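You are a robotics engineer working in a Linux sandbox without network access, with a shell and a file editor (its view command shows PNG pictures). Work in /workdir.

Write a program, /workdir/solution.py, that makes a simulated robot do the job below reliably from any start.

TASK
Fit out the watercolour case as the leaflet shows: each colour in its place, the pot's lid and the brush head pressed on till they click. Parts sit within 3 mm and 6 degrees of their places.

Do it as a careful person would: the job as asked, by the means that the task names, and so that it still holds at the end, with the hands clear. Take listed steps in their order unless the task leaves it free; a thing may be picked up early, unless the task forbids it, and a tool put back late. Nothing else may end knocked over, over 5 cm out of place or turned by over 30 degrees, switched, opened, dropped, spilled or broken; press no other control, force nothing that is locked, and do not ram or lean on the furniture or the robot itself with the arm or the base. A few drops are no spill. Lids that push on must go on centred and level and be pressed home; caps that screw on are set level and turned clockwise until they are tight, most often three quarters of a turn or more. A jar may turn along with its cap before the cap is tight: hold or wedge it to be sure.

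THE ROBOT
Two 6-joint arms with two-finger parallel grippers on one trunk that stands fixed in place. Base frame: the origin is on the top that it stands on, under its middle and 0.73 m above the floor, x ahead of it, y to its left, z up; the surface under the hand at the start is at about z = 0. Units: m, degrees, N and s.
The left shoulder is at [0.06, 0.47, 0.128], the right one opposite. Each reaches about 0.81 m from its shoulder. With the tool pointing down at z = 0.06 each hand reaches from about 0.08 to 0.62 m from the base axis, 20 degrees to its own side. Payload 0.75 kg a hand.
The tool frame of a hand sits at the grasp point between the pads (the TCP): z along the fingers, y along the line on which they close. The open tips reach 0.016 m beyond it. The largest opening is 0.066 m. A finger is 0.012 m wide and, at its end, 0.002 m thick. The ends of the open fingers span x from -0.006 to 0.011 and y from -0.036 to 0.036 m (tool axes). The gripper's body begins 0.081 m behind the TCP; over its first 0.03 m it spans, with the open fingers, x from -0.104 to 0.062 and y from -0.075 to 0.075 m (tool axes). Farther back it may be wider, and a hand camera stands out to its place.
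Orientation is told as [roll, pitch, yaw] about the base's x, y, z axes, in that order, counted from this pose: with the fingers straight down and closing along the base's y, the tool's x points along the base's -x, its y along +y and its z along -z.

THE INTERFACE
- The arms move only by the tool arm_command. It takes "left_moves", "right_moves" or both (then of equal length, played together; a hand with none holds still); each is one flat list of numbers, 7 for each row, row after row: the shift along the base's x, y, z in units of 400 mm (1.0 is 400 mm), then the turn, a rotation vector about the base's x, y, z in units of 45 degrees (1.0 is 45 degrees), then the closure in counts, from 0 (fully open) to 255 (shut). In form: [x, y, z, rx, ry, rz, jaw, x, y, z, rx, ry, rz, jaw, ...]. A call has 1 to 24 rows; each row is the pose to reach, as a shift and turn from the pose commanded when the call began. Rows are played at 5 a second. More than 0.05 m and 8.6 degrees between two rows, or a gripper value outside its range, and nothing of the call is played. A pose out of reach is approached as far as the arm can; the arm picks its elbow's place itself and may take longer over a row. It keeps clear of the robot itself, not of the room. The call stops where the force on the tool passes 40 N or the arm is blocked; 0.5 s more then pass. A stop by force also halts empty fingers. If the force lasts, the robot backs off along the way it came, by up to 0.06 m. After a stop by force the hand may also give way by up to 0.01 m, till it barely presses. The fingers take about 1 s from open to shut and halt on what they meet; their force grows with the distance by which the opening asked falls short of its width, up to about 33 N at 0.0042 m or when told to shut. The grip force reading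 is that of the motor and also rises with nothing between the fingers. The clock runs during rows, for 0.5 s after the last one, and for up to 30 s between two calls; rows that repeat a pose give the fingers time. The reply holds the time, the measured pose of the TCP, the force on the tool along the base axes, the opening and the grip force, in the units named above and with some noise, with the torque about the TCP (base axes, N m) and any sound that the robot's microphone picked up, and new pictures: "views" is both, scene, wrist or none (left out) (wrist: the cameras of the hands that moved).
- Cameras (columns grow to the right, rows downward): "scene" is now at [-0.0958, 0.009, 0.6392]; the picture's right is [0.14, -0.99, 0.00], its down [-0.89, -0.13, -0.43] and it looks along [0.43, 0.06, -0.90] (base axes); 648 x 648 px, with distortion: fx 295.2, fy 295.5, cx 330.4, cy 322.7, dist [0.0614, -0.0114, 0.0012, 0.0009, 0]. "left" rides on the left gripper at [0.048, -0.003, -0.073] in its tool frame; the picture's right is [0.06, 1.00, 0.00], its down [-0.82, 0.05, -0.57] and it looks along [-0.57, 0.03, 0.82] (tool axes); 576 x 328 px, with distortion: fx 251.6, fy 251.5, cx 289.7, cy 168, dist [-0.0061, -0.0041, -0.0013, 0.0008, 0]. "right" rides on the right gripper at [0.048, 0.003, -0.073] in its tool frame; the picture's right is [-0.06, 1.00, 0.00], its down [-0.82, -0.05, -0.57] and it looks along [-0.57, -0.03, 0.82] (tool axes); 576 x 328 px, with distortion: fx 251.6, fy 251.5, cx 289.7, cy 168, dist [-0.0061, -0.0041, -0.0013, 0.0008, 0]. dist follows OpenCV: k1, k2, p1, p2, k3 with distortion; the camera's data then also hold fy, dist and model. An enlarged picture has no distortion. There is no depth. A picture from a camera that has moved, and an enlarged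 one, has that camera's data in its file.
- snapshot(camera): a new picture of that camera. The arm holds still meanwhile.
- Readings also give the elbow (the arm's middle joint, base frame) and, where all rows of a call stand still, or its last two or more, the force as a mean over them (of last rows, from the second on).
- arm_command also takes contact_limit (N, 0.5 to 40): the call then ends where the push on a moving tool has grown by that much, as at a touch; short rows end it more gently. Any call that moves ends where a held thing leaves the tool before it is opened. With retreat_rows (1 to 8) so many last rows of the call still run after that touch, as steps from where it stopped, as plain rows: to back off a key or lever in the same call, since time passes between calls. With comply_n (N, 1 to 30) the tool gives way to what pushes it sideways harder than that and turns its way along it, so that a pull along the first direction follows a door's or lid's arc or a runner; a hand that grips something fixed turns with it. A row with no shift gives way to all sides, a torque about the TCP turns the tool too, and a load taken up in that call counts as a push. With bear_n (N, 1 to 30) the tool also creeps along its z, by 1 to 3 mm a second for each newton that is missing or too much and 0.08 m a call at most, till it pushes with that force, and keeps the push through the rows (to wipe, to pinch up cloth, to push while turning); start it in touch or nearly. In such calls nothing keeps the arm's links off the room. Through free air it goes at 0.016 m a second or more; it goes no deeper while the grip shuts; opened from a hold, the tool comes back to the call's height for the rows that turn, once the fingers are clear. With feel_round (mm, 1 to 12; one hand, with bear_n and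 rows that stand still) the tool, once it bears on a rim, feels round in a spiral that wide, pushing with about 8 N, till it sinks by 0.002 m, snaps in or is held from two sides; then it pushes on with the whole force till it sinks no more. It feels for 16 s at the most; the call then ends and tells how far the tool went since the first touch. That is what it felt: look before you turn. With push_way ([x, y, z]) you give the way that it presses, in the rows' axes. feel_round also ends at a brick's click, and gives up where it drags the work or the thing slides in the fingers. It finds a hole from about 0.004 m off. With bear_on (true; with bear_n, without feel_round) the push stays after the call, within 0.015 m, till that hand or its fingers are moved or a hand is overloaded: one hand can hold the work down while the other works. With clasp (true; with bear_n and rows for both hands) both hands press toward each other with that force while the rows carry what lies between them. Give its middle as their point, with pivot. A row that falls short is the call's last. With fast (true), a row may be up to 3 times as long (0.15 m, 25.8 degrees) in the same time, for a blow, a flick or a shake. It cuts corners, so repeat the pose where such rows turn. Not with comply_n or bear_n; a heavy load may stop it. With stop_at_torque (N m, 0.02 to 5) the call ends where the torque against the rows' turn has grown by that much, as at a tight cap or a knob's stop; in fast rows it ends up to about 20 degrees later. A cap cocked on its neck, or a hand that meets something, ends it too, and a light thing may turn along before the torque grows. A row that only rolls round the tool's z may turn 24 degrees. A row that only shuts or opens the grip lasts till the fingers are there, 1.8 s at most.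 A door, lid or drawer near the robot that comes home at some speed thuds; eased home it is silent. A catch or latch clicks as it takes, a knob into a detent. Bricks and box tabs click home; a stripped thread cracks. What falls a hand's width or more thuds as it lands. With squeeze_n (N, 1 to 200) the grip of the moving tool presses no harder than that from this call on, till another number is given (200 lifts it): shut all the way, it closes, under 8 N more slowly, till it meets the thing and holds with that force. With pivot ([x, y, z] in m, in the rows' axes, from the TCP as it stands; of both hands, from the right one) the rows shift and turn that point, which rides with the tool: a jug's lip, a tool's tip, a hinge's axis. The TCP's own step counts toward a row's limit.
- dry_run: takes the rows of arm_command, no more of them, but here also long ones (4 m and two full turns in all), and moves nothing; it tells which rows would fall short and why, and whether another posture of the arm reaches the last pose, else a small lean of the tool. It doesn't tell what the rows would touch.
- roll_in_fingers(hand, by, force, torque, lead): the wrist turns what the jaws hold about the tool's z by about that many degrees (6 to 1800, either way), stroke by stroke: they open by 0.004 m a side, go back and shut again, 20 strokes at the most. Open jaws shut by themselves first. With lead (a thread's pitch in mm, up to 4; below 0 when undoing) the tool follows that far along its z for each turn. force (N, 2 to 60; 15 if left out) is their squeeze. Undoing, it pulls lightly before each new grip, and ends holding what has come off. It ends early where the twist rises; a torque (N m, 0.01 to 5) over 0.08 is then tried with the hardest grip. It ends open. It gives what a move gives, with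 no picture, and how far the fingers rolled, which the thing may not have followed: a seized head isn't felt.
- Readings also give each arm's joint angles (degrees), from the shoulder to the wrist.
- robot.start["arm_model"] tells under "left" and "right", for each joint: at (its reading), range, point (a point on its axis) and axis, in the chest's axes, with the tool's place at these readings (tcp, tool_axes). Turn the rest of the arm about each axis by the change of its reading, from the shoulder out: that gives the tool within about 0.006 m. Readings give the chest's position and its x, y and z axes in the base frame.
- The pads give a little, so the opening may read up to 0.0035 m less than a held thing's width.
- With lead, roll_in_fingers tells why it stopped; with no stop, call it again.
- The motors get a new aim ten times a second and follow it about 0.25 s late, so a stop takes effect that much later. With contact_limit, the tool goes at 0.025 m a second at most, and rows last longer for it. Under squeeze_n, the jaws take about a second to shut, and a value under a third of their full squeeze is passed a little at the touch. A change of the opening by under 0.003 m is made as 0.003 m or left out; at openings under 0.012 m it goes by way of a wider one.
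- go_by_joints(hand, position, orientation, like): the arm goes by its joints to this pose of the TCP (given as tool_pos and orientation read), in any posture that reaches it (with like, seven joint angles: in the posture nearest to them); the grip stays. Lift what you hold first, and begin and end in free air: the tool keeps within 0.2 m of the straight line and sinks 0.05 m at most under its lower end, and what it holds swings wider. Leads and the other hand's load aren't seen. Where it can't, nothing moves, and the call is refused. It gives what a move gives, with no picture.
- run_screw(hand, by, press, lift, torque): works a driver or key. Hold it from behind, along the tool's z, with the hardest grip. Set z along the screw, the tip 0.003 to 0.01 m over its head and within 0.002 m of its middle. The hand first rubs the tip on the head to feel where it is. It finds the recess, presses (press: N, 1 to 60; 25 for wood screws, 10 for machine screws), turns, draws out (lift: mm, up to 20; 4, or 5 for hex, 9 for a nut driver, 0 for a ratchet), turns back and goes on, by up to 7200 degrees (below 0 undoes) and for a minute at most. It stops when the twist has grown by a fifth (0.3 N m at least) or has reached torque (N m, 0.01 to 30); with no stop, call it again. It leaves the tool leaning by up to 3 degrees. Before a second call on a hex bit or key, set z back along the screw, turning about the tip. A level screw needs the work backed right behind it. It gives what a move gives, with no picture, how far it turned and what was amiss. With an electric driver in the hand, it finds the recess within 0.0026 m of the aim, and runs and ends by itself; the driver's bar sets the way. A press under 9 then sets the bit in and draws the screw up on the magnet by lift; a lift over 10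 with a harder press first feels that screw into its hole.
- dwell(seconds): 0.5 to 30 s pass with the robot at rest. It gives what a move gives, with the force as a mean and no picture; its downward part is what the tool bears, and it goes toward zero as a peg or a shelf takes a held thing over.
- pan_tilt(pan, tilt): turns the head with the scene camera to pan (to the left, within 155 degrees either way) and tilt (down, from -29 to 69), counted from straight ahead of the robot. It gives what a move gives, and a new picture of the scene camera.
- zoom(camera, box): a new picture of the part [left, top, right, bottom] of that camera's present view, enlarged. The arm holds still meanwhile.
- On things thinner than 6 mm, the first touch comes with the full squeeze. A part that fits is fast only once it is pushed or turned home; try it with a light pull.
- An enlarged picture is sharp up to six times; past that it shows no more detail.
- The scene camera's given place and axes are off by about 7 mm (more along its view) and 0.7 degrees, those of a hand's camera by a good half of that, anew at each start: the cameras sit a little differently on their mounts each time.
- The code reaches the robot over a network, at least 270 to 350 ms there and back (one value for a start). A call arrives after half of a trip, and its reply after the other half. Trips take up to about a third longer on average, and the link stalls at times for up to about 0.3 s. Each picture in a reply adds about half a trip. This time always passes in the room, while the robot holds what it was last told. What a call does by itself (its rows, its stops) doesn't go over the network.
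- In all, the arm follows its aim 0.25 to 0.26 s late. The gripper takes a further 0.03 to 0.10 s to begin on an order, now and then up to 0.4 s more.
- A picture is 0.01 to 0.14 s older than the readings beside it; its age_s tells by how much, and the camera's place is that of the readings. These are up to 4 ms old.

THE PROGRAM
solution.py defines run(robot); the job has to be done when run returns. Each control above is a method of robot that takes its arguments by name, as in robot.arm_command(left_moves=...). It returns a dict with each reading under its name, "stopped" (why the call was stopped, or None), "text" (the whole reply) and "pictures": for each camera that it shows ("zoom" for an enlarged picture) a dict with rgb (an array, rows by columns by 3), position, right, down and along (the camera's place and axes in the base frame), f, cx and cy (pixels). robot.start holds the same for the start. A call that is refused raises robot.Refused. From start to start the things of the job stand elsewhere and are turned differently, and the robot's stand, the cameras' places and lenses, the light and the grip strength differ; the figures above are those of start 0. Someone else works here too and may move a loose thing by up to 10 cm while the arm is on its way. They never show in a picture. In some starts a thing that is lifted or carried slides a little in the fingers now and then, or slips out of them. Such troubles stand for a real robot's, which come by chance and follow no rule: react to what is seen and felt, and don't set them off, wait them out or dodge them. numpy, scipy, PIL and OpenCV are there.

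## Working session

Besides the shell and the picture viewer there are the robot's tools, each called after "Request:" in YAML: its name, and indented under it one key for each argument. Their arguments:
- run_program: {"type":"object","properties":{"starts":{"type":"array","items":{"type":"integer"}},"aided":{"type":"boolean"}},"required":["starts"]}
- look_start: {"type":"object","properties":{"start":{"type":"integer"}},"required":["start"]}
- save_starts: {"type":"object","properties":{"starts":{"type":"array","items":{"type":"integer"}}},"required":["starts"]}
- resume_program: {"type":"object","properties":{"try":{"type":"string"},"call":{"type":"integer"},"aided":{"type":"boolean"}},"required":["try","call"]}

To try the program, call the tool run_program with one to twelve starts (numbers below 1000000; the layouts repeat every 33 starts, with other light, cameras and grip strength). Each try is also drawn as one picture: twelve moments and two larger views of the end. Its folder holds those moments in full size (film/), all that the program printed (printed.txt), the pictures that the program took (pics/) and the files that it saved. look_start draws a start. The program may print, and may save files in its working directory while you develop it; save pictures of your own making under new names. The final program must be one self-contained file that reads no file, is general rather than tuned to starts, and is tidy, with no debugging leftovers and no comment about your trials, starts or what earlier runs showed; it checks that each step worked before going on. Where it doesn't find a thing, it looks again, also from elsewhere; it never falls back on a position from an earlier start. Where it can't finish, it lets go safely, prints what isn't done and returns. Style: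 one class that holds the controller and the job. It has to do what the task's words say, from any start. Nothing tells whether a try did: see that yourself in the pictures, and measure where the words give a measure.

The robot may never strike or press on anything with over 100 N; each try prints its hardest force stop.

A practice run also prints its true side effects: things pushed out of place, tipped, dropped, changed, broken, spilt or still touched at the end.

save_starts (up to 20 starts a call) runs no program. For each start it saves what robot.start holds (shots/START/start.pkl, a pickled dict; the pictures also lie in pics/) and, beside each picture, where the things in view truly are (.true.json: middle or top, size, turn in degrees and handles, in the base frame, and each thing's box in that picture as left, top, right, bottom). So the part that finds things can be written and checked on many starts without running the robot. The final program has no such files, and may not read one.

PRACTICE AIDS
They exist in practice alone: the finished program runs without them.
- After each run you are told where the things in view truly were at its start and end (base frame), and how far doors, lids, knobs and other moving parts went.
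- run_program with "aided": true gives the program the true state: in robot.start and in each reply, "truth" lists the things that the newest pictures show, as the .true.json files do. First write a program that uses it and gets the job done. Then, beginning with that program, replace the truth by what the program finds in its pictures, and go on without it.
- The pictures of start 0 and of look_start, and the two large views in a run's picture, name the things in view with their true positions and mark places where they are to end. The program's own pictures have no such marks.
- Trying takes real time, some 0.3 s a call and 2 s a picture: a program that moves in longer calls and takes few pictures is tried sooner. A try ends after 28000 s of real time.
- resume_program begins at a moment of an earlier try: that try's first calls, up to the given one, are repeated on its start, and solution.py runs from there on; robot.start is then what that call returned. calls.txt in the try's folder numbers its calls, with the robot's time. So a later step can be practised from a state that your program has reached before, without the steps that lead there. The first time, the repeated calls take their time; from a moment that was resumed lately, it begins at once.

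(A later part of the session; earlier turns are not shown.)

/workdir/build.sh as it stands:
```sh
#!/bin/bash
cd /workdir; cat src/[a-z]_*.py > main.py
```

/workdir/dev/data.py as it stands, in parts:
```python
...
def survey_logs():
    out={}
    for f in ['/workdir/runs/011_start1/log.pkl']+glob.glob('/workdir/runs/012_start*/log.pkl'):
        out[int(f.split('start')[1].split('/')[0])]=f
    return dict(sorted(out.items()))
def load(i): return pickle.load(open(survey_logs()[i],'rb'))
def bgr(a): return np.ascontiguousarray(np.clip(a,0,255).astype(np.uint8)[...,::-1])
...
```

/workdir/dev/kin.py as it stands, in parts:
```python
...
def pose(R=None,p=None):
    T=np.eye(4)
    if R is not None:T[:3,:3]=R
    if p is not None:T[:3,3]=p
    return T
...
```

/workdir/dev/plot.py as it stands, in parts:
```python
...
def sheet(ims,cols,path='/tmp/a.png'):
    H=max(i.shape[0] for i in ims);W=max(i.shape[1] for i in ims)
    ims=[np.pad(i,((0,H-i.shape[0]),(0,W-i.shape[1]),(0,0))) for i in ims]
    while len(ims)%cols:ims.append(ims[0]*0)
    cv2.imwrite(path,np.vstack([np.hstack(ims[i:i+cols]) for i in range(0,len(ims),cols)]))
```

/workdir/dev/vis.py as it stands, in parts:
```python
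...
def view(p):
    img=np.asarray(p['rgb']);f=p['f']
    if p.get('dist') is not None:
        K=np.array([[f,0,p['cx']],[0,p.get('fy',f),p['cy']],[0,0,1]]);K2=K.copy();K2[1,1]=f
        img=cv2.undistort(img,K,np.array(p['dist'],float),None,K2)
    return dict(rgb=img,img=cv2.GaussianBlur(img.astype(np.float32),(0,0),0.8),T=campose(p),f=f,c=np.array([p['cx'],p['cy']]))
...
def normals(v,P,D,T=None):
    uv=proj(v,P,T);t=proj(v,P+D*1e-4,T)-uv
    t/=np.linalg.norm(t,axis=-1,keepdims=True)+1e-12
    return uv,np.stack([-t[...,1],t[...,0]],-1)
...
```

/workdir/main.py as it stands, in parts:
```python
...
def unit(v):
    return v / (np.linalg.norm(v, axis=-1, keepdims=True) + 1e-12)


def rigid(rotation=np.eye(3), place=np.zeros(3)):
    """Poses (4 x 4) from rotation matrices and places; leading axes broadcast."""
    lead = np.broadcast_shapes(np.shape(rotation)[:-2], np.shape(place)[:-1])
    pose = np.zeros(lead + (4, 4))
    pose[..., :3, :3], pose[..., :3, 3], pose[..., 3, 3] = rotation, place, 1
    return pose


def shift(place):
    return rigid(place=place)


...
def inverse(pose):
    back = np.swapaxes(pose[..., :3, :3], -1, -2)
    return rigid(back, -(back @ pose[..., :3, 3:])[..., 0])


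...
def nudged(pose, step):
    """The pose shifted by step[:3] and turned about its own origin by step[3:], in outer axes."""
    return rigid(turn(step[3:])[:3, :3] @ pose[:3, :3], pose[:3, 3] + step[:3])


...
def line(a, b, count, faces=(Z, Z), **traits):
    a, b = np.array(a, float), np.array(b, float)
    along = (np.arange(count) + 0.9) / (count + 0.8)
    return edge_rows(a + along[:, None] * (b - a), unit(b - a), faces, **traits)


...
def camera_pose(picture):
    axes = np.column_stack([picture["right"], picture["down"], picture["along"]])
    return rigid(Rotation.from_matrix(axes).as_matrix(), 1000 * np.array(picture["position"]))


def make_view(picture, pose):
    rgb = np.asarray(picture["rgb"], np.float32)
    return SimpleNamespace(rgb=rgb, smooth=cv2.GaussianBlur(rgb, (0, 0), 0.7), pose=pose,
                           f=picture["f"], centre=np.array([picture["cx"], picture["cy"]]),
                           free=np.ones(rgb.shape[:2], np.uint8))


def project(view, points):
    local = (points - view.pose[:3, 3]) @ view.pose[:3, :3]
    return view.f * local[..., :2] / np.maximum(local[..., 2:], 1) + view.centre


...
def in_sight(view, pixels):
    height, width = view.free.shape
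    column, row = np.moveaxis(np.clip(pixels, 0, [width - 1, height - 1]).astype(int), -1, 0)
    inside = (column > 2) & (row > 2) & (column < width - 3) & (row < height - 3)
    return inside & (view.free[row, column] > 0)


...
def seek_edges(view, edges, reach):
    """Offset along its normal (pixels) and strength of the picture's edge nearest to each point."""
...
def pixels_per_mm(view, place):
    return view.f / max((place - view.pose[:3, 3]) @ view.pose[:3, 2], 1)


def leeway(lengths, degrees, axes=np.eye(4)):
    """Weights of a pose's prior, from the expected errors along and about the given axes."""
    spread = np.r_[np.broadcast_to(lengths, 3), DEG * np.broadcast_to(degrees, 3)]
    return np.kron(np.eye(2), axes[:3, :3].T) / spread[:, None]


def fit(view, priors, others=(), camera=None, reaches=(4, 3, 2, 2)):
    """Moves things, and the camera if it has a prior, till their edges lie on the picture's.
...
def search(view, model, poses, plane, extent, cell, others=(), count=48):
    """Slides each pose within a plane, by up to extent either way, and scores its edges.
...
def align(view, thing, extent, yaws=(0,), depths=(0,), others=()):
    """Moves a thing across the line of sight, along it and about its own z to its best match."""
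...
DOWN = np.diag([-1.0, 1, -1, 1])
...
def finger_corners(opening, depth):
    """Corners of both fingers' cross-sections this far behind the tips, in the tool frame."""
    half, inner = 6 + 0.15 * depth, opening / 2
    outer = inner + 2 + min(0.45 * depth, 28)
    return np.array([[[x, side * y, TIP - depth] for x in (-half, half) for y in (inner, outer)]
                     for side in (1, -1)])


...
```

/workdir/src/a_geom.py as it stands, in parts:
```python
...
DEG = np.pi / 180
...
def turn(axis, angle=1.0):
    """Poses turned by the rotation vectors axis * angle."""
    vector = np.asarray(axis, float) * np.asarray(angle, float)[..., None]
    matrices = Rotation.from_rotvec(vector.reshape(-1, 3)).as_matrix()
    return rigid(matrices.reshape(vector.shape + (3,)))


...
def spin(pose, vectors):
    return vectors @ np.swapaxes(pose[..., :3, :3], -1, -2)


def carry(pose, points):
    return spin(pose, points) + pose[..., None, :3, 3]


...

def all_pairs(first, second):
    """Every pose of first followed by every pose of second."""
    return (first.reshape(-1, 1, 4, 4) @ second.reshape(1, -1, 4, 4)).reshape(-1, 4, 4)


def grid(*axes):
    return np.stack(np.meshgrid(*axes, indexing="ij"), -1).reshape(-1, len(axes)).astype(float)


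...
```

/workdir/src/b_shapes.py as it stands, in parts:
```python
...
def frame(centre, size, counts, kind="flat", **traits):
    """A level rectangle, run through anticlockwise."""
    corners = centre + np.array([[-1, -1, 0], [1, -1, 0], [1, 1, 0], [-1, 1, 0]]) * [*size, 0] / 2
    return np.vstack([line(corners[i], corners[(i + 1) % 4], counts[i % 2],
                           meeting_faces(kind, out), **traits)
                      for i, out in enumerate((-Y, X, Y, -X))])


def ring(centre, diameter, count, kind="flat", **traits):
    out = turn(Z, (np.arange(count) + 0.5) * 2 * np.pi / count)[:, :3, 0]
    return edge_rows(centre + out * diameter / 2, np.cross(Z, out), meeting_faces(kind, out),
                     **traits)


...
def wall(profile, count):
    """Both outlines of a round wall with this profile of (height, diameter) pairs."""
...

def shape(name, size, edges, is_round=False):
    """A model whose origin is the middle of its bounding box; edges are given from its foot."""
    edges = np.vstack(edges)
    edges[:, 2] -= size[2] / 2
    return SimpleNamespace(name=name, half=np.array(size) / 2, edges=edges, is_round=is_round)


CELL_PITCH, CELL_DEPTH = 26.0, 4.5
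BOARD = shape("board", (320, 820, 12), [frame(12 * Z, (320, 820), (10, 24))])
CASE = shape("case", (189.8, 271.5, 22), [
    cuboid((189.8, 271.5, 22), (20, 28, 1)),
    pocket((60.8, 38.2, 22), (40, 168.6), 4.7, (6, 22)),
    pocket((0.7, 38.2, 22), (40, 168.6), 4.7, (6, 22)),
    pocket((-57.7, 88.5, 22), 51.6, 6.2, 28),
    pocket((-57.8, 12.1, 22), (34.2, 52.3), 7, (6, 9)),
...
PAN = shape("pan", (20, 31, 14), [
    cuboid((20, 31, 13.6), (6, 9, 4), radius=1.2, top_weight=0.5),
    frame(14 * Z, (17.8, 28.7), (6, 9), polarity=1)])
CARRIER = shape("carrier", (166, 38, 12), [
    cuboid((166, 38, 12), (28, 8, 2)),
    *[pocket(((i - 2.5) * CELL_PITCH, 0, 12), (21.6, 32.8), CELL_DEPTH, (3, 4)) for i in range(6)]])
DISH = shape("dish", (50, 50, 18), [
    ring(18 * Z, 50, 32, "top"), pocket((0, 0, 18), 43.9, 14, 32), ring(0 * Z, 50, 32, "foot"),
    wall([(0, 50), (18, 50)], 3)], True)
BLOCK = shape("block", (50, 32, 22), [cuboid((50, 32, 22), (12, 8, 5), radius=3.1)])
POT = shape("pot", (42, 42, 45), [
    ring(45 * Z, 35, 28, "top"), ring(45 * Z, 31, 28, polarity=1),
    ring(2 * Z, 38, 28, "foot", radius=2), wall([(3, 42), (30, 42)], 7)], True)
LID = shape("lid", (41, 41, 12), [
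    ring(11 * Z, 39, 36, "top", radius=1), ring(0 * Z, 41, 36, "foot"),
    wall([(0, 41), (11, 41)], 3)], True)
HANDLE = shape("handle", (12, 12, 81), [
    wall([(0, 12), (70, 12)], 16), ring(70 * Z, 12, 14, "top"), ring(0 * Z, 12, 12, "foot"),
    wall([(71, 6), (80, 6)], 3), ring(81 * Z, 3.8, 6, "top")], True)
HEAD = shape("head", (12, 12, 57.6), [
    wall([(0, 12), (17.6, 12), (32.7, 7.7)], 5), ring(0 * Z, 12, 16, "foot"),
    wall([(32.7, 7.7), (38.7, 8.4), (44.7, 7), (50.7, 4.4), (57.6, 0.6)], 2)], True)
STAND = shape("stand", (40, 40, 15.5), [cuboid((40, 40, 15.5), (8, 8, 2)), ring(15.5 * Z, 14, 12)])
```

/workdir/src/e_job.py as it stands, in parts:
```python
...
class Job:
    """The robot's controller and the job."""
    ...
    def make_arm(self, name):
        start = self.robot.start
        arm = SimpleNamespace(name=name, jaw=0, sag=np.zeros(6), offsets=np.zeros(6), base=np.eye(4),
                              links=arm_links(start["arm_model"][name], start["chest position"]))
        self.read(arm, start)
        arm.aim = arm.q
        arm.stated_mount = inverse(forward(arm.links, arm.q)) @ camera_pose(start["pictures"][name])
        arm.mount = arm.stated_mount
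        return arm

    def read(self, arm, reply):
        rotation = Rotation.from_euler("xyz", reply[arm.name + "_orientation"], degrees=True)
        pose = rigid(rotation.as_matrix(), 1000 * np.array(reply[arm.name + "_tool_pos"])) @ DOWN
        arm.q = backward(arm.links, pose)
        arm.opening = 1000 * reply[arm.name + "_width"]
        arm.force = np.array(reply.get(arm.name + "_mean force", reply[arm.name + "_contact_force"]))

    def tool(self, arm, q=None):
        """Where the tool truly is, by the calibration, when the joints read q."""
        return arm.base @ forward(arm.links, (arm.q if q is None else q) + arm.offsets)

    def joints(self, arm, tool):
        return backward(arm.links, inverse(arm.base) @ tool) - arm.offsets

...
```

View /tmp/a.png

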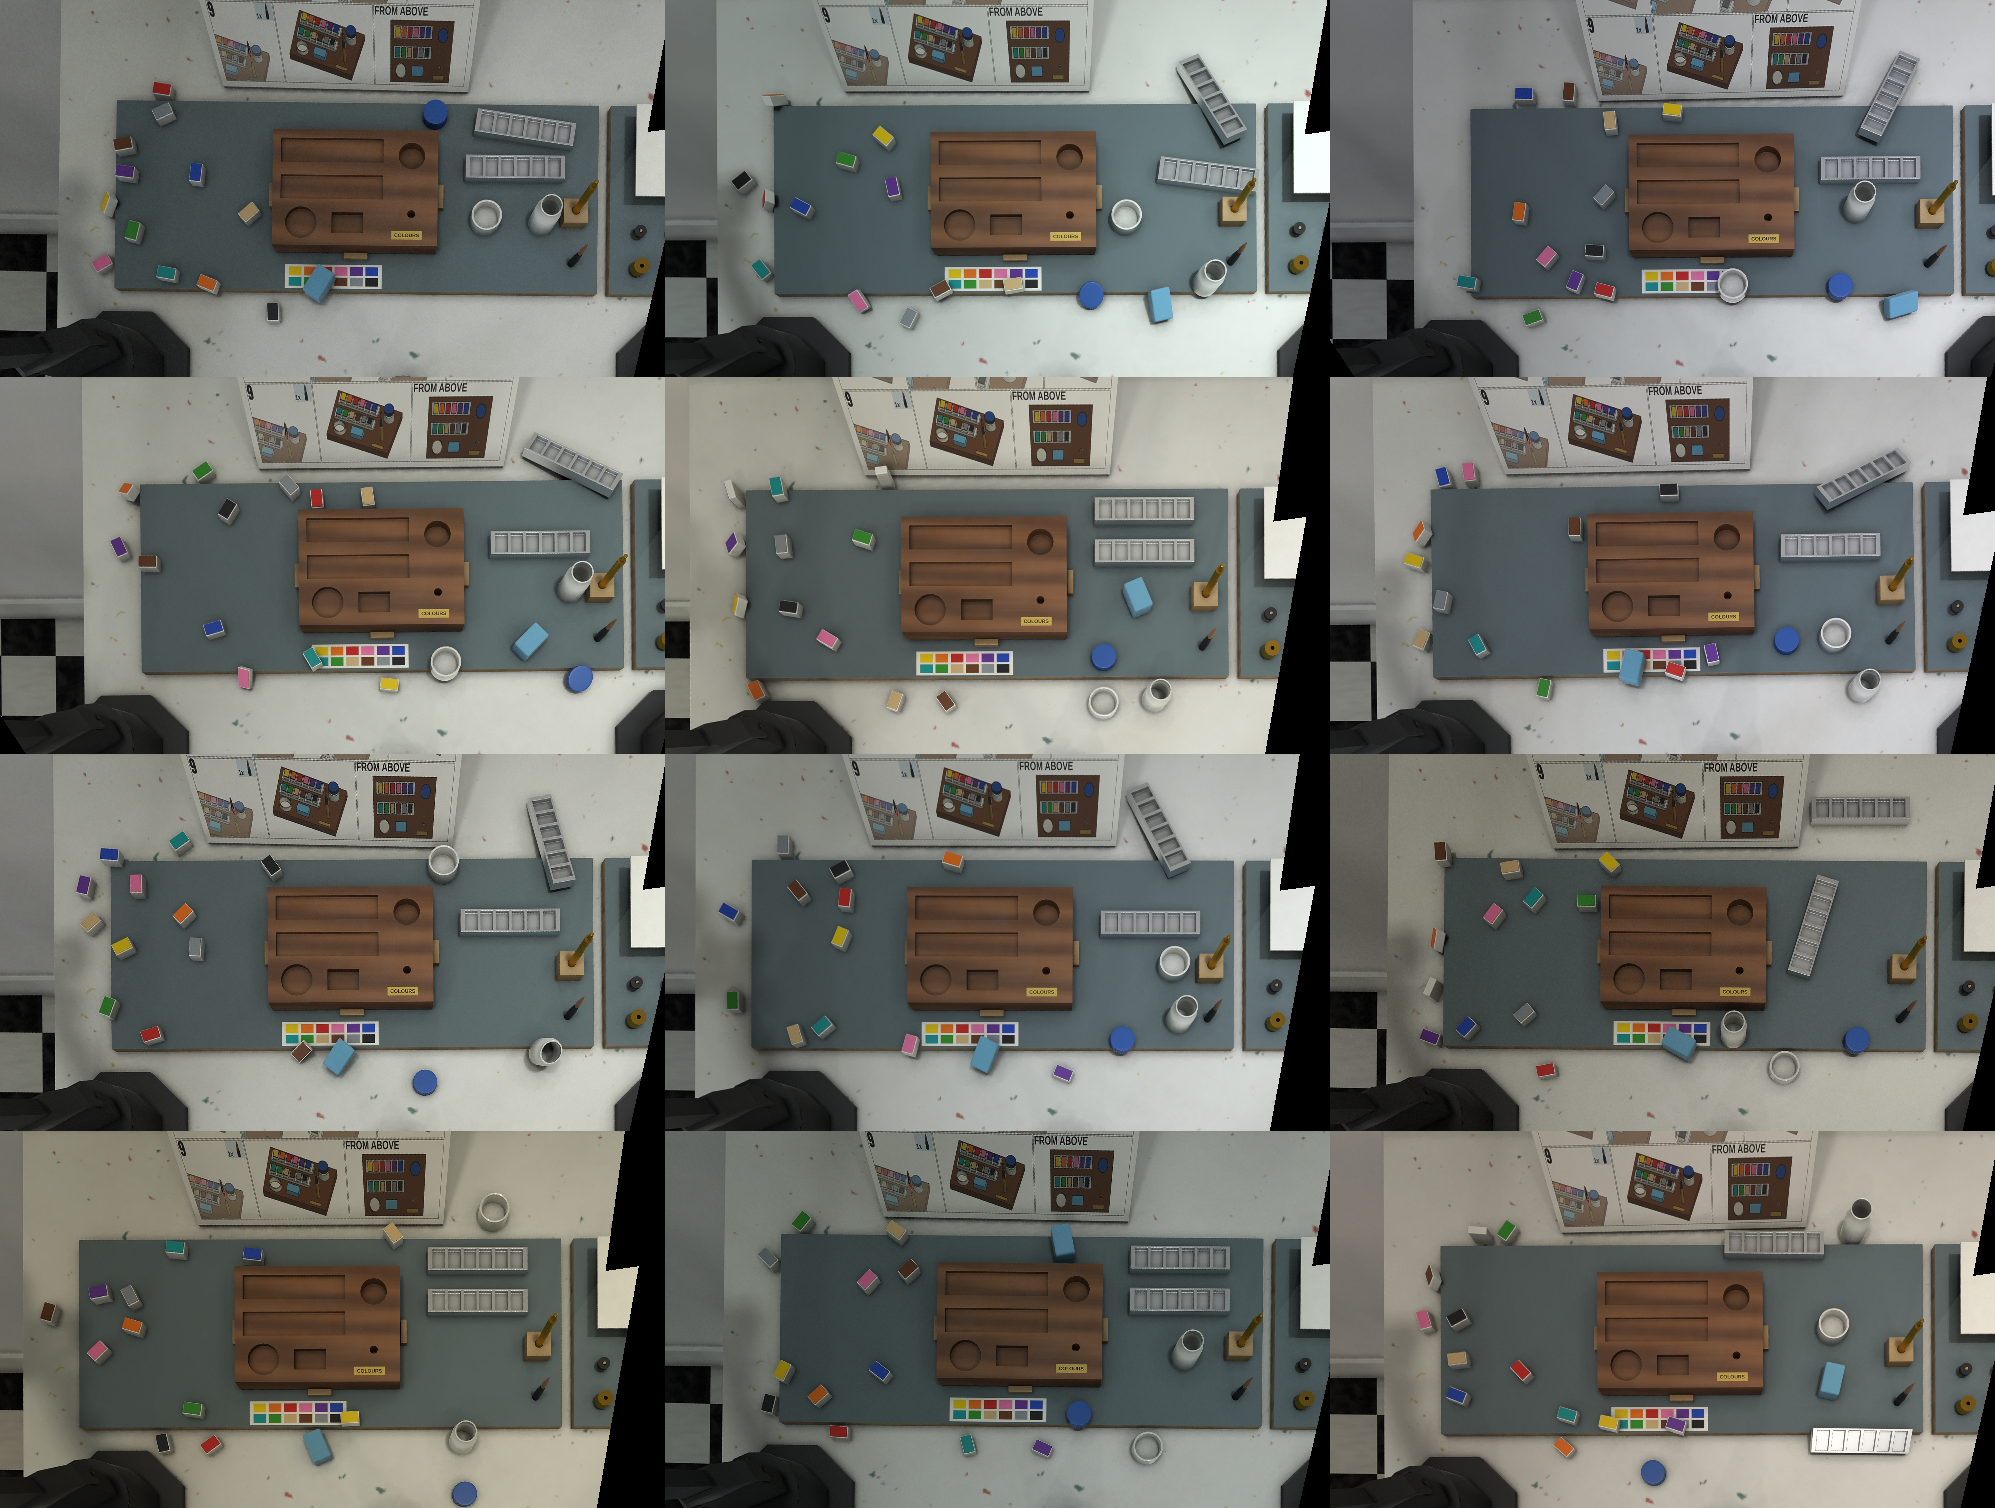

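```bash
cd /workdir; cat > dev/fing2.py <<'E'
from data import *
V=[];
for i in survey_logs():
    d=load(i);s=d['start']
    for h in('left','right'):
        T=rigid(Rotation.from_euler('xyz',s[h+'_orientation'],degrees=True).as_matrix(),1000*np.array(s[h+'_tool_pos']))@DOWN
        M=inverse(T)@camera_pose(s['pictures'][h])
        for p in d['pics']:
            if p['tag']=='finger' and p['camera']==h:
                v=make_view(p['pic'],M);v.w=p['opening'][h];v.key=(i,h);V.append(v)
if __name__=='__main__':
    ims=[]
    for v in V[:6]+V[-3:]:
        im=bgr(255*(v.rgb/255)**.5)
        for dp in(0,10,20,30):
            for p in project(v,finger_corners(v.w,dp).reshape(-1,3)):cv2.circle(im,tuple(p.round().astype(int)),2,(0,255,0),-1)
        ims.append(im);print(v.w,v.f,v.pose[:3,3])
    sheet(ims,3)
E
python dev/fing2.py
```

```text
65.9 425.0 [ 47.83  -3.77 -72.81]
33.099999999999994 671.3 [ 47.83  -3.77 -72.81]
8.0 872.5 [ 47.83  -3.77 -72.81]
65.9 418.5 [ 46.91   3.38 -72.  ]
33.099999999999994 655.0 [ 46.91   3.38 -72.  ]
8.0 863.2 [ 46.91   3.38 -72.  ]
66.10000000000001 422.8 [ 48.41   3.32 -72.07]
33.099999999999994 665.8 [ 48.41   3.32 -72.07]
8.0 862.4 [ 48.41   3.32 -72.07]
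```

View /tmp/a.png

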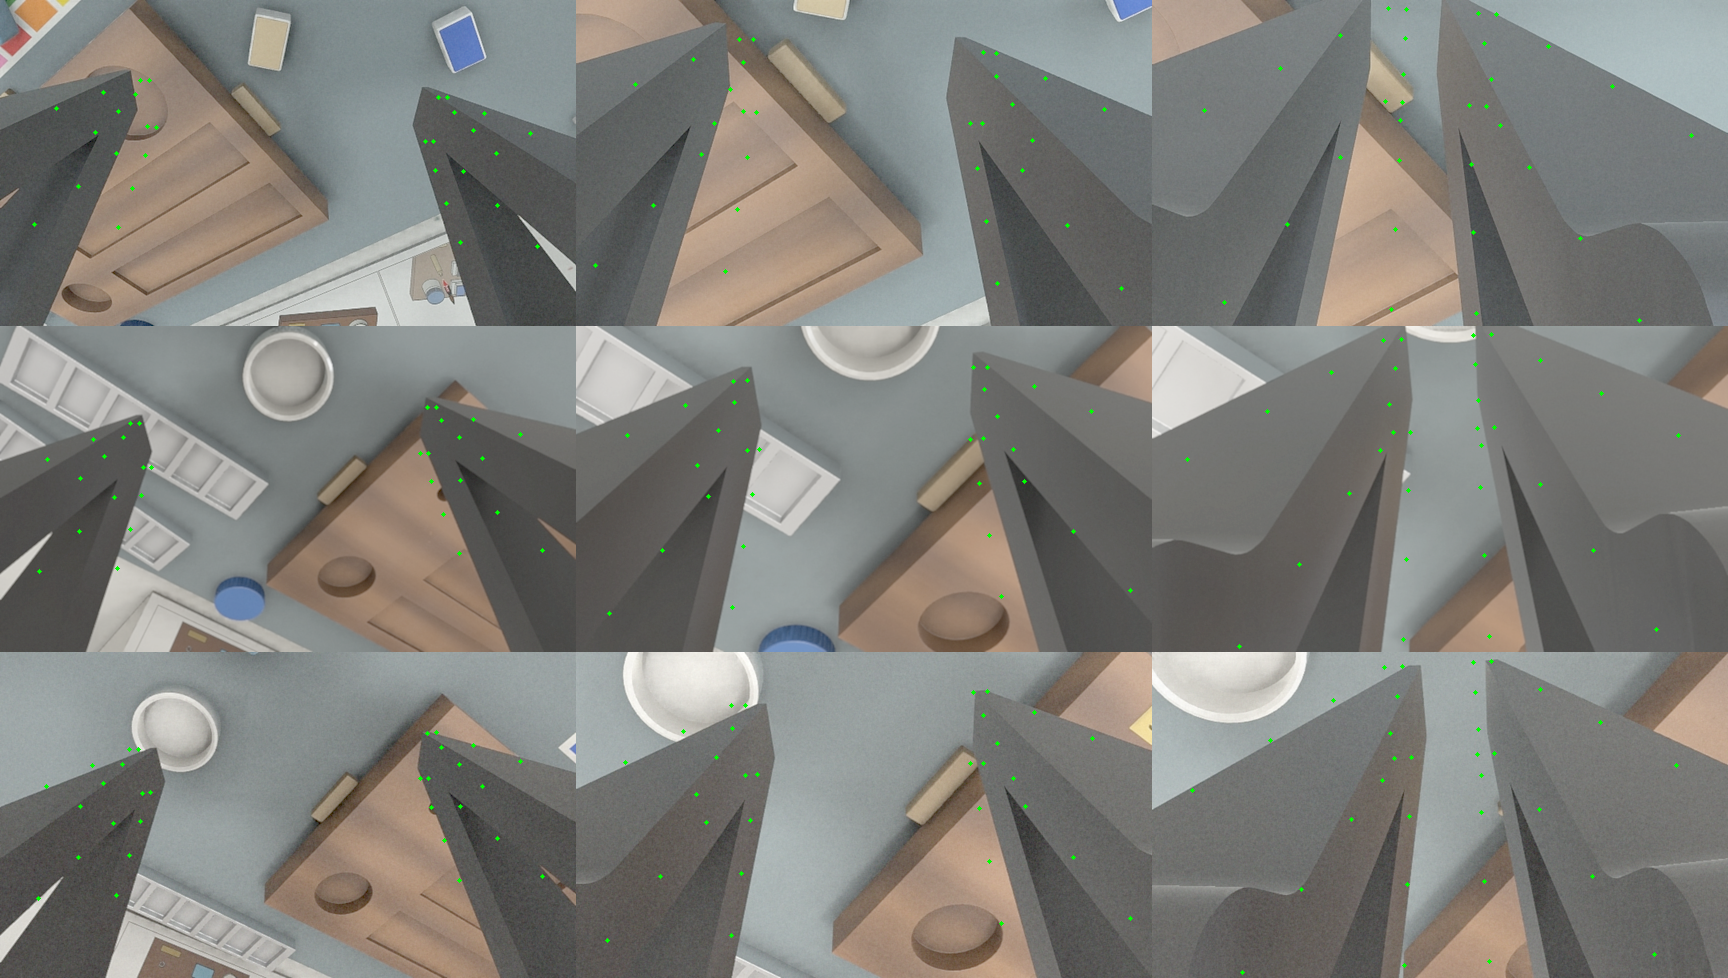

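```bash
cd /workdir; cat > dev/fing3.py <<'E'
from fing2 import *
g0=dict(x0=-3.5,x1=8.5,z=16,dy=1,sy=0.02,t=2,a=.15,b=.15,c=.45,gain=1)
def model(G,w):
    E=[];F=(X,X)
    for s in(1,-1):
        y=w/2*G.gain+G.dy;P=lambda x,yy,d:(x,s*yy,G.z-d)
        E+=[line(P(G.x0,y,0),P(G.x1,y,0),5,F),line(P(G.x0,y,0),P(G.x0-G.a*35,y+G.sy*35,35),12,F),
            line(P(G.x1,y+G.t,0),P(G.x1+G.b*25,y+G.t+G.c*25,25),10,F),line(P(G.x1,y,0),P(G.x1+G.b*25,y+G.sy*25,25),8,F),line(P(G.x1,y,0),P(G.x1,y+G.t,0),1,F)]
    return SimpleNamespace(edges=np.vstack(E),half=np.ones(3),is_round=False)
keys=sorted({v.key for v in V});names=[k for k in g0]
M0={v.key:v.pose for v in V};cam=dict(M0)
G=SimpleNamespace(**g0)
for v in V:
    if v.w>60:
        t=SimpleNamespace(shape=model(G,v.w),pose=shift((0,0,0)))
        align(v,t,9,depths=np.arange(-8,9,2));cam[v.key]=inverse(t.pose)@v.pose
x=np.r_[[g0[k] for k in names],np.ravel([gap(cam[k],M0[k]) for k in keys])];n=len(names)
from scipy.sparse import lil_matrix
for reach in(10,8,6,4,3,2):
    G=SimpleNamespace(**dict(zip(names,x)));ME=[]
    for v in V:
        i=n+6*keys.index(v.key);v.pose=nudged(M0[v.key],x[i:i+6]);m=model(G,v.w)
        P=m.edges[:,:3];px=project(v,P);tn=unit(project(v,P+.1*m.edges[:,3:6])-px);k=np.where(in_sight(v,px))[0]
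        e=SimpleNamespace(pixels=px[k],normals=(tn[:,::-1]*[-1,1])[k],polarity=0*k)
        off,st=seek_edges(v,e,reach);ok=st>1.;ME.append((k[ok],(e.pixels+e.normals*off[:,None])[ok],e.normals[ok]))
    def res(x):
        G=SimpleNamespace(**dict(zip(names,x)));o=[];cache={}
        for v,(k,uv,nr) in zip(V,ME):
            i=n+6*keys.index(v.key);v.pose=nudged(M0[v.key],x[i:i+6])
            if v.w not in cache:cache[v.w]=model(G,v.w).edges[:,:3]
            o.append(((project(v,cache[v.w][k])-uv)*nr).sum(1))
        return np.concatenate(o+[(x[n:].reshape(-1,6)/[2.5,2.5,2.5,.005,.005,.005]).ravel()*.3,[(x[9]-1)*1000]])
    S=lil_matrix((len(res(x)),len(x)));r=0
    for v,(k,_,_) in zip(V,ME):
        i=n+6*keys.index(v.key);S[r:r+len(k),:n]=1;S[r:r+len(k),i:i+6]=1;r+=len(k)
    for j in range(len(x)-n):S[r+j,n+j]=1
    S[-1,9]=1
    s=least_squares(res,x,loss='soft_l1',f_scale=reach/8,jac_sparsity=S,x_scale='jac',max_nfev=12,tr_options=dict(atol=1e-10,btol=1e-10,maxiter=2000));x=s.x
    print(dict(zip(names,x.round(3).tolist())),np.median(np.abs(s.fun)))
C=x[n:].reshape(-1,6)/[1,1,1,DEG,DEG,DEG];print(C.mean(0),C.std(0));print(C[:8])
ims=[]
for v in V[:6]+V[-3:]:
    im=bgr(255*(v.rgb/255)**.5)
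    for p in project(v,model(G,v.w).edges[:,:3]):cv2.circle(im,tuple(p.round().astype(int)),1,(0,255,0),-1)
    ims.append(im)
sheet(ims,3)
E
time python dev/fing3.py
```

```text
{'x0': -1.359, 'x1': 8.872, 'z': 16.371, 'dy': -0.014, 'sy': 0.083, 't': 1.474, 'a': 0.31, 'b': 0.198, 'c': 0.451, 'gain': 1.0} 0.35763495491167185
{'x0': -0.783, 'x1': 9.266, 'z': 16.159, 'dy': -0.127, 'sy': 0.1, 't': 1.546, 'a': 0.356, 'b': 0.194, 'c': 0.454, 'gain': 1.0} 0.3126611649215559
{'x0': -0.603, 'x1': 9.425, 'z': 16.221, 'dy': -0.126, 'sy': 0.101, 't': 1.582, 'a': 0.361, 'b': 0.193, 'c': 0.451, 'gain': 1.0} 0.28184211682303384
{'x0': -0.6, 'x1': 9.425, 'z': 16.185, 'dy': -0.125, 'sy': 0.1, 't': 1.583, 'a': 0.36, 'b': 0.193, 'c': 0.451, 'gain': 1.0} 0.27387462558030506
{'x0': -0.609, 'x1': 9.412, 'z': 16.152, 'dy': -0.124, 'sy': 0.1, 't': 1.588, 'a': 0.359, 'b': 0.194, 'c': 0.451, 'gain': 1.0} 0.26759598855415156
{'x0': -0.581, 'x1': 9.43, 'z': 16.152, 'dy': -0.124, 'sy': 0.1, 't': 1.615, 'a': 0.358, 'b': 0.194, 'c': 0.449, 'gain': 1.0} 0.2570599669689608
[ 0.08  0.25 -0.17 -0.13  0.09 -0.11] [3.55 2.57 4.2  0.26 0.23 0.2 ]
[[ 0.58  4.18 -0.77  0.03  0.52  0.07]
 [ 1.39 -1.19 -2.69 -0.57  0.55  0.02]
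 [ 7.8   0.96 -7.1   0.16  0.25 -0.1 ]
 [ 0.03 -3.03 -1.95 -0.23 -0.03  0.26]
 [ 0.4  -0.21  2.52 -0.1  -0.19 -0.49]
 [ 3.77  0.07 -4.93  0.26 -0.02 -0.09]
 [-7.82  2.28  6.95 -0.12 -0.09 -0.28]
 [-2.67  0.75  7.51 -0.51  0.05 -0.29]]
real	0m4.978s
user	0m4.924s
sys	0m0.259s
```

View /tmp/a.png

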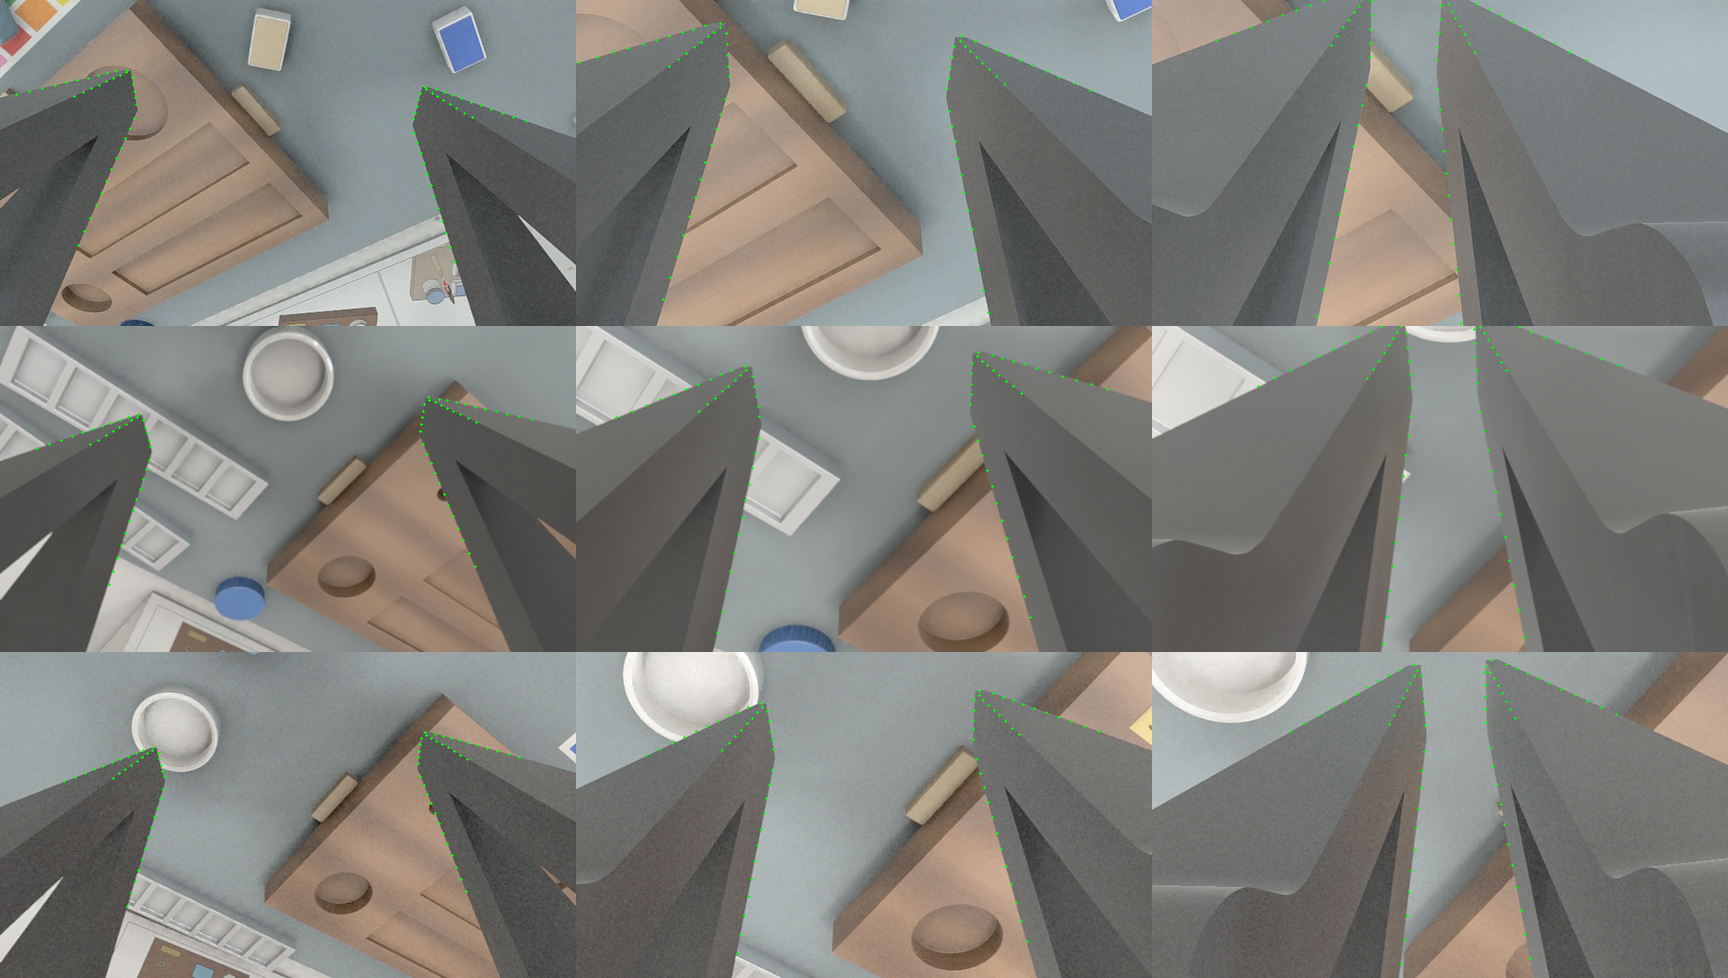

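```bash
cd /workdir/src; cat > d_gripper.py <<'E'

# ---------------------------------------------------------------- the gripper
# The tool frame used here lies between the fingertips: z along the fingers, y across them.

TIPS = shift((4.4, 0, 16.1))
DOWN = np.diag([-1.0, 1, -1, 1])
FRICTION = DEG * np.array([0.3, 0.55, 0.15, 0.06, 0.06, 0.25])


def finger_corners(opening, depth):
    """Corners of both fingers' cross-sections this far behind the tips."""
    xs = -5 - 0.36 * min(depth, 55), 5 + 0.194 * depth
    ys = opening / 2 - 0.1 + 0.1 * depth, opening / 2 + 1.5 + 0.45 * min(depth, 65)
    return np.array([[[x, side * y, -depth] for x in xs for y in ys] for side in (1, -1)])


def finger_shape(opening):
    """The fingers' edges that the hand camera sees."""
    edges = []
    for tip, root in zip(finger_corners(opening, 0), finger_corners(opening, 28)):
        edges += [line(tip[0], tip[2], 6, (X, X))]
        edges += [line(tip[i], root[i], 12, (X, X)) for i in (0, 2, 3)]
    return shape("fingers", (0, 0, 0), edges)

E
python - <<'E'
import re
s=open('b_shapes.py').read()
a=s.index('def shape(');b=s.index('CELL_PITCH')
s=s[:a]+'''def shape(name, size, edges, is_round=False, colour=(1, 1, 1), leans=((0, 1),)):
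    """A model whose origin is the middle of its bounding box; edges are given from its foot.

    leans lists the ways it is looked for: (degrees off upright, number of directions).
    """
    edges, half = np.vstack(edges), np.array(size) / 2
    edges[:, 2] -= half[2]
    hull = grid(*[np.linspace(-1, 1, 3 + int(h / 6)) for h in half])
    hull = hull[np.abs(hull).max(1) == 1]
    if is_round:
        hull[:, :2] = unit(hull[:, :2]) * np.abs(hull[:, :2]).max(1, keepdims=True)
    return SimpleNamespace(name=name, half=half, edges=edges, hull=hull * half, is_round=is_round,
                           colour=np.array(colour), leans=leans)


def attitudes(model, cell):
    """Turned poses to look for a model in, so close together that one fits within about a cell."""
    steps = int(np.pi * np.linalg.norm(model.half[:2 + model.is_round]) / cell / 1.9) + 1
    poses = []
    for degrees, count in model.leans:
        leaning = turn(turn(Z, np.arange(count) * np.pi / count)[:, :3, 0], DEG * degrees)
        yaws = 2 * steps if 0 < degrees < 180 else 1 if model.is_round else steps
        poses.append(all_pairs(turn(Z, np.arange(yaws) * np.pi / steps), leaning))
    return np.concatenate(poses)


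'''+s[b:]
s=s.replace('''    frame(14 * Z, (17.8, 28.7), (6, 9), polarity=1)])''','''    frame(14 * Z, (17.8, 28.7), (6, 9), polarity=1)],
    leans=((0, 1), (16, 4), (32, 6), (48, 6), (68, 4), (90, 2), (120, 2), (180, 1)))''')
s=s.replace('''CELL_DEPTH, (3, 4)) for i in range(6)]])''','''CELL_DEPTH, (3, 4)) for i in range(6)]],
    leans=((0, 1), (11, 2), (22, 1)))''')
s=s.replace('''    wall([(0, 50), (18, 50)], 3)], True)''','''    wall([(0, 50), (18, 50)], 3)], True, leans=((0, 1), (12, 1), (24, 1), (36, 1)))''')
s=s.replace('''radius=3.1)])''','''radius=3.1)],
              colour=(0.5, 0.8, 1), leans=((0, 1), (14, 4), (28, 6), (42, 4), (90, 2)))''')
s=s.replace('''wall([(3, 42), (30, 42)], 7)], True)''','''wall([(3, 42), (30, 42)], 7)], True,
    leans=((0, 1), (10, 1), (20, 1), (30, 1), (40, 1), (75, 1), (90, 1), (105, 1)))''')
s=s.replace('''    wall([(0, 41), (11, 41)], 3)], True)''','''    wall([(0, 41), (11, 41)], 3)], True, (0.3, 0.5, 1), ((0, 1), (14, 1), (28, 1), (42, 1)))''')
s=s.replace('''ring(81 * Z, 3.8, 6, "top")], True)''','''ring(81 * Z, 3.8, 6, "top")], True, (1, 0.75, 0.2),
    ((0, 1), (5, 1), (90, 1)))''')
s=s.replace('''(57.6, 0.6)], 2)], True)''','''(57.6, 0.6)], 2)], True,
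    leans=((0, 1), (90, 1)))''')
s=s.replace('''ring(15.5 * Z, 14, 12)])''','''ring(15.5 * Z, 14, 12)],
              colour=(1, 0.8, 0.55))''')
open('b_shapes.py','w').write(s)
s=open('e_job.py').read()
s=s.replace("arm.mount = arm.stated_mount","arm.mount = inverse(TIPS) @ arm.stated_mount")
s=s.replace("(arm.q if q is None else q) + arm.offsets)","(arm.q if q is None else q) + arm.offsets) @ TIPS")
s=s.replace("inverse(arm.base) @ tool) - arm.offsets","inverse(arm.base) @ tool @ inverse(TIPS)) - arm.offsets")
open('e_job.py','w').write(s)
E
cat > f_detect.py <<'E'

    # ------------------------------------------------------------ finding parts

    def ground(self, points, margin=0.0):
        """Height of the table, the board or the case under these points."""
        height = np.zeros(points.shape[:-1])
        for thing in self.board, self.case:
            local = spin(inverse(thing.pose), points - thing.pose[:3, 3])
            over = (np.abs(local[..., :2]) < thing.shape.half[:2] + margin).all(-1)
            height[over] = thing.pose[2, 3] + thing.shape.half[2]
        return height

    def settle(self, view, thing):
        """Slides a thing along its line of sight to where it rests best; returns the misfit."""
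        place = thing.pose[:3, 3]
        ray = place - view.pose[:3, 3]
        hull = spin(thing.pose, thing.shape.hull)
        lows = np.arange(0, 35.0)
        places = place + np.outer((lows - hull[:, 2].min() - place[2]) / ray[2], ray)
        points = places[:, None] + hull
        sunk = (self.ground(points, -2) - points[..., 2]).max(1).clip(0)
        if lies_flat(thing.pose):
            misfit = sunk + (lows - self.ground(places, 1)).clip(0)
        else:
            clear = points[..., 2] - self.ground(points, 2)
            lowest = np.argmin(hull[:, 2])
            beyond = hull[:, :2] @ unit(hull[lowest, :2]) < 1.5
            misfit = sunk + clear.min(1).clip(0) + 0.3 * clear[:, beyond].min(1).clip(0)
        thing.pose = rigid(thing.pose[:3, :3], places[misfit.argmin()])
        return misfit.min()

    def candidates(self, view, model, centre, extent, others):
        """Rough poses at which the picture may show this model, the likeliest first."""
        cell = 3.0 if model is CARRIER else 2.0
        poses = attitudes(model, cell)
        flat = lies_flat(poses)
        blocks = int(np.ceil(extent * max(model.half[2], 7) / view.pose[2, 3] / cell / 0.9))
        found = []
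        for offset in grid(*[(np.arange(blocks) * 2 + 1 - blocks) * extent / blocks] * 2):
            middle = np.r_[centre[:2] + offset, 8 + model.half[2]]
            scores, shifts = search(view, model, shift(middle) @ poses, shift(middle),
                                    extent / blocks + cell, cell, others)
            for group in np.flatnonzero(flat), np.flatnonzero(~flat):
                if len(group):
                    best = scores[group].max(0)
                    peaks = (best == cv2.dilate(best, np.ones((7, 7)))) & (best > 0.3)
                    found += [(best[i, j], shift(middle + shifts[i, j])
                               @ poses[group[scores[group, i, j].argmax()]])
                              for i, j in np.argwhere(peaks)]
        return sorted(found, key=lambda entry: -entry[0])

    def examine(self, view, model, pose, others):
        """Refines a rough pose, and rates (.score) how well the picture shows the model there."""
        thing = SimpleNamespace(shape=model, pose=pose)
        prior = leeway((5, 5, 0.3), (0.5, 0.5, 10)) if lies_flat(pose) else leeway((5, 5, 1), 10)
        scale = pixels_per_mm(view, pose[:3, 3])
        self.settle(view, thing)
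        align(view, thing, 2.5, others=others)
        fit(view, [(thing, prior)], others, reaches=(round(1.5 + scale), 3, 2))
        misfit = self.settle(view, thing)
        fit(view, [(thing, prior)], others, reaches=(2, 2))
        thing.misfit = misfit
        thing.score = thing.match - 0.03 * misfit
        return thing
E
cat >> a_geom.py <<'E'
E
python - <<'E'
s=open('/workdir/src/a_geom.py').read()
s=s.replace('''def all_pairs(''','''def lies_flat(pose):
    """Whether one of the pose's axes is upright."""
    return np.abs(pose[..., 2, :3]).max(-1) > np.cos(2 * DEG)


def all_pairs(''')
open('/workdir/src/a_geom.py','w').write(s)
E
cd ..; ./build.sh; cat >> dev/data.py <<'E'
def job_for(d):
    J=Job(SimpleNamespace(start=d['start']));J.scene_pose=d['scene']
    J.case=SimpleNamespace(shape=CASE,pose=d['case']);J.board=SimpleNamespace(shape=BOARD,pose=d['board']);J.things=[J.board,J.case]
    return J
def truth_of(d):
    t=d['start']['truth'];c=d['case'][:3,3];yc=min((33,83,133),key=lambda y:abs(y-c[1]))
    W=d['case']@inverse(shift((360,yc,23)))
    return [(x['name'],carry(W,1000*np.array([x['centre']]))[0],x['tilt'],x['yaw']) for x in t]
def tiles(d):
    c=d['case'][:3,3];V=[make_view(p['pic'],d['scene']) for p in d['pics'] if p['tag']=='tile']
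    return list(zip(V,[np.r_[c[0]+x,c[1]+y,15] for x in(-135,135) for y in(-300,-30,240,430)]))
E
cat > dev/det1.py <<'E'
from data import *
import time
out={}
for i in [int(a) for a in sys.argv[1:]]:
    d=load(i);J=job_for(d);R=[];T={}
    for k,(v,c) in enumerate(tiles(d)):
        for m in(PAN,CARRIER,DISH,BLOCK,POT,LID,HANDLE,HEAD,STAND):
            t0=time.time();C=J.candidates(v,m,c,135,[]);t1=time.time()
            C=[(s,p) for s,p in C if not(p[0,3]-d['case'][0,3]>190 and abs(p[1,3]-d['case'][1,3])<225)]
            for s,p in C[:50 if m is PAN else 5]:
                t=J.examine(v,m,p,J.things);t.coarse=s;t.tile=k;t.name=m.name;t.shape=None;R.append(t)
            T[m.name]=T.get(m.name,0)+np.array([t1-t0,time.time()-t1,len(C)])
    print(i,T);pickle.dump(R,open(f'/tmp/det{i}.pkl','wb'))
E
export OMP_NUM_THREADS=1 OPENBLAS_NUM_THREADS=1; (python dev/det1.py 33 5 & python dev/det1.py 4 7; wait)
```

```text
33 {'pan': array([   1.94,    2.17, 1135.  ]), 'carrier': array([  0.57,   0.4 , 214.  ]), 'dish': array([  0.62,   0.31, 288.  ]), 'block': array([   1.93,    0.25, 1336.  ]), 'pot': array([   1.82,    0.31, 1182.  ]), 'lid': array([  0.34,   0.26, 390.  ]), 'handle': array([  1.72,   0.26, 883.  ]), 'head': array([  0.6 ,   0.23, 794.  ]), 'stand': array([  0.14,   0.21, 125.  ])}
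5 {'pan': array([   1.85,    2.17, 1194.  ]), 'carrier': array([  0.6 ,   0.43, 259.  ]), 'dish': array([  0.63,   0.34, 333.  ]), 'block': array([   2.03,    0.36, 1435.  ]), 'pot': array([   1.79,    0.29, 1263.  ]), 'lid': array([  0.32,   0.27, 418.  ]), 'handle': array([  1.65,   0.25, 980.  ]), 'head': array([  0.58,   0.23, 828.  ]), 'stand': array([  0.14,   0.21, 133.  ])}
4 {'pan': array([   1.78,    2.16, 1188.  ]), 'carrier': array([  0.58,   0.43, 221.  ]), 'dish': array([  0.63,   0.32, 306.  ]), 'block': array([   1.95,    0.25, 1353.  ]), 'pot': array([   1.88,    0.29, 1174.  ]), 'lid': array([  0.36,   0.26, 408.  ]), 'handle': array([  1.78,   0.26, 908.  ]), 'head': array([  0.61,   0.23, 839.  ]), 'stand': array([  0.16,   0.23, 127.  ])}
7 {'pan': array([   1.82,    2.18, 1227.  ]), 'carrier': array([  0.62,   0.45, 192.  ]), 'dish': array([  0.66,   0.32, 329.  ]), 'block': array([   2.  ,    0.25, 1425.  ]), 'pot': array([   1.81,    0.29, 1235.  ]), 'lid': array([  0.33,   0.27, 424.  ]), 'handle': array([  1.69,   0.25, 930.  ]), 'head': array([  0.6 ,   0.23, 824.  ]), 'stand': array([  0.15,   0.23, 116.  ])}
```

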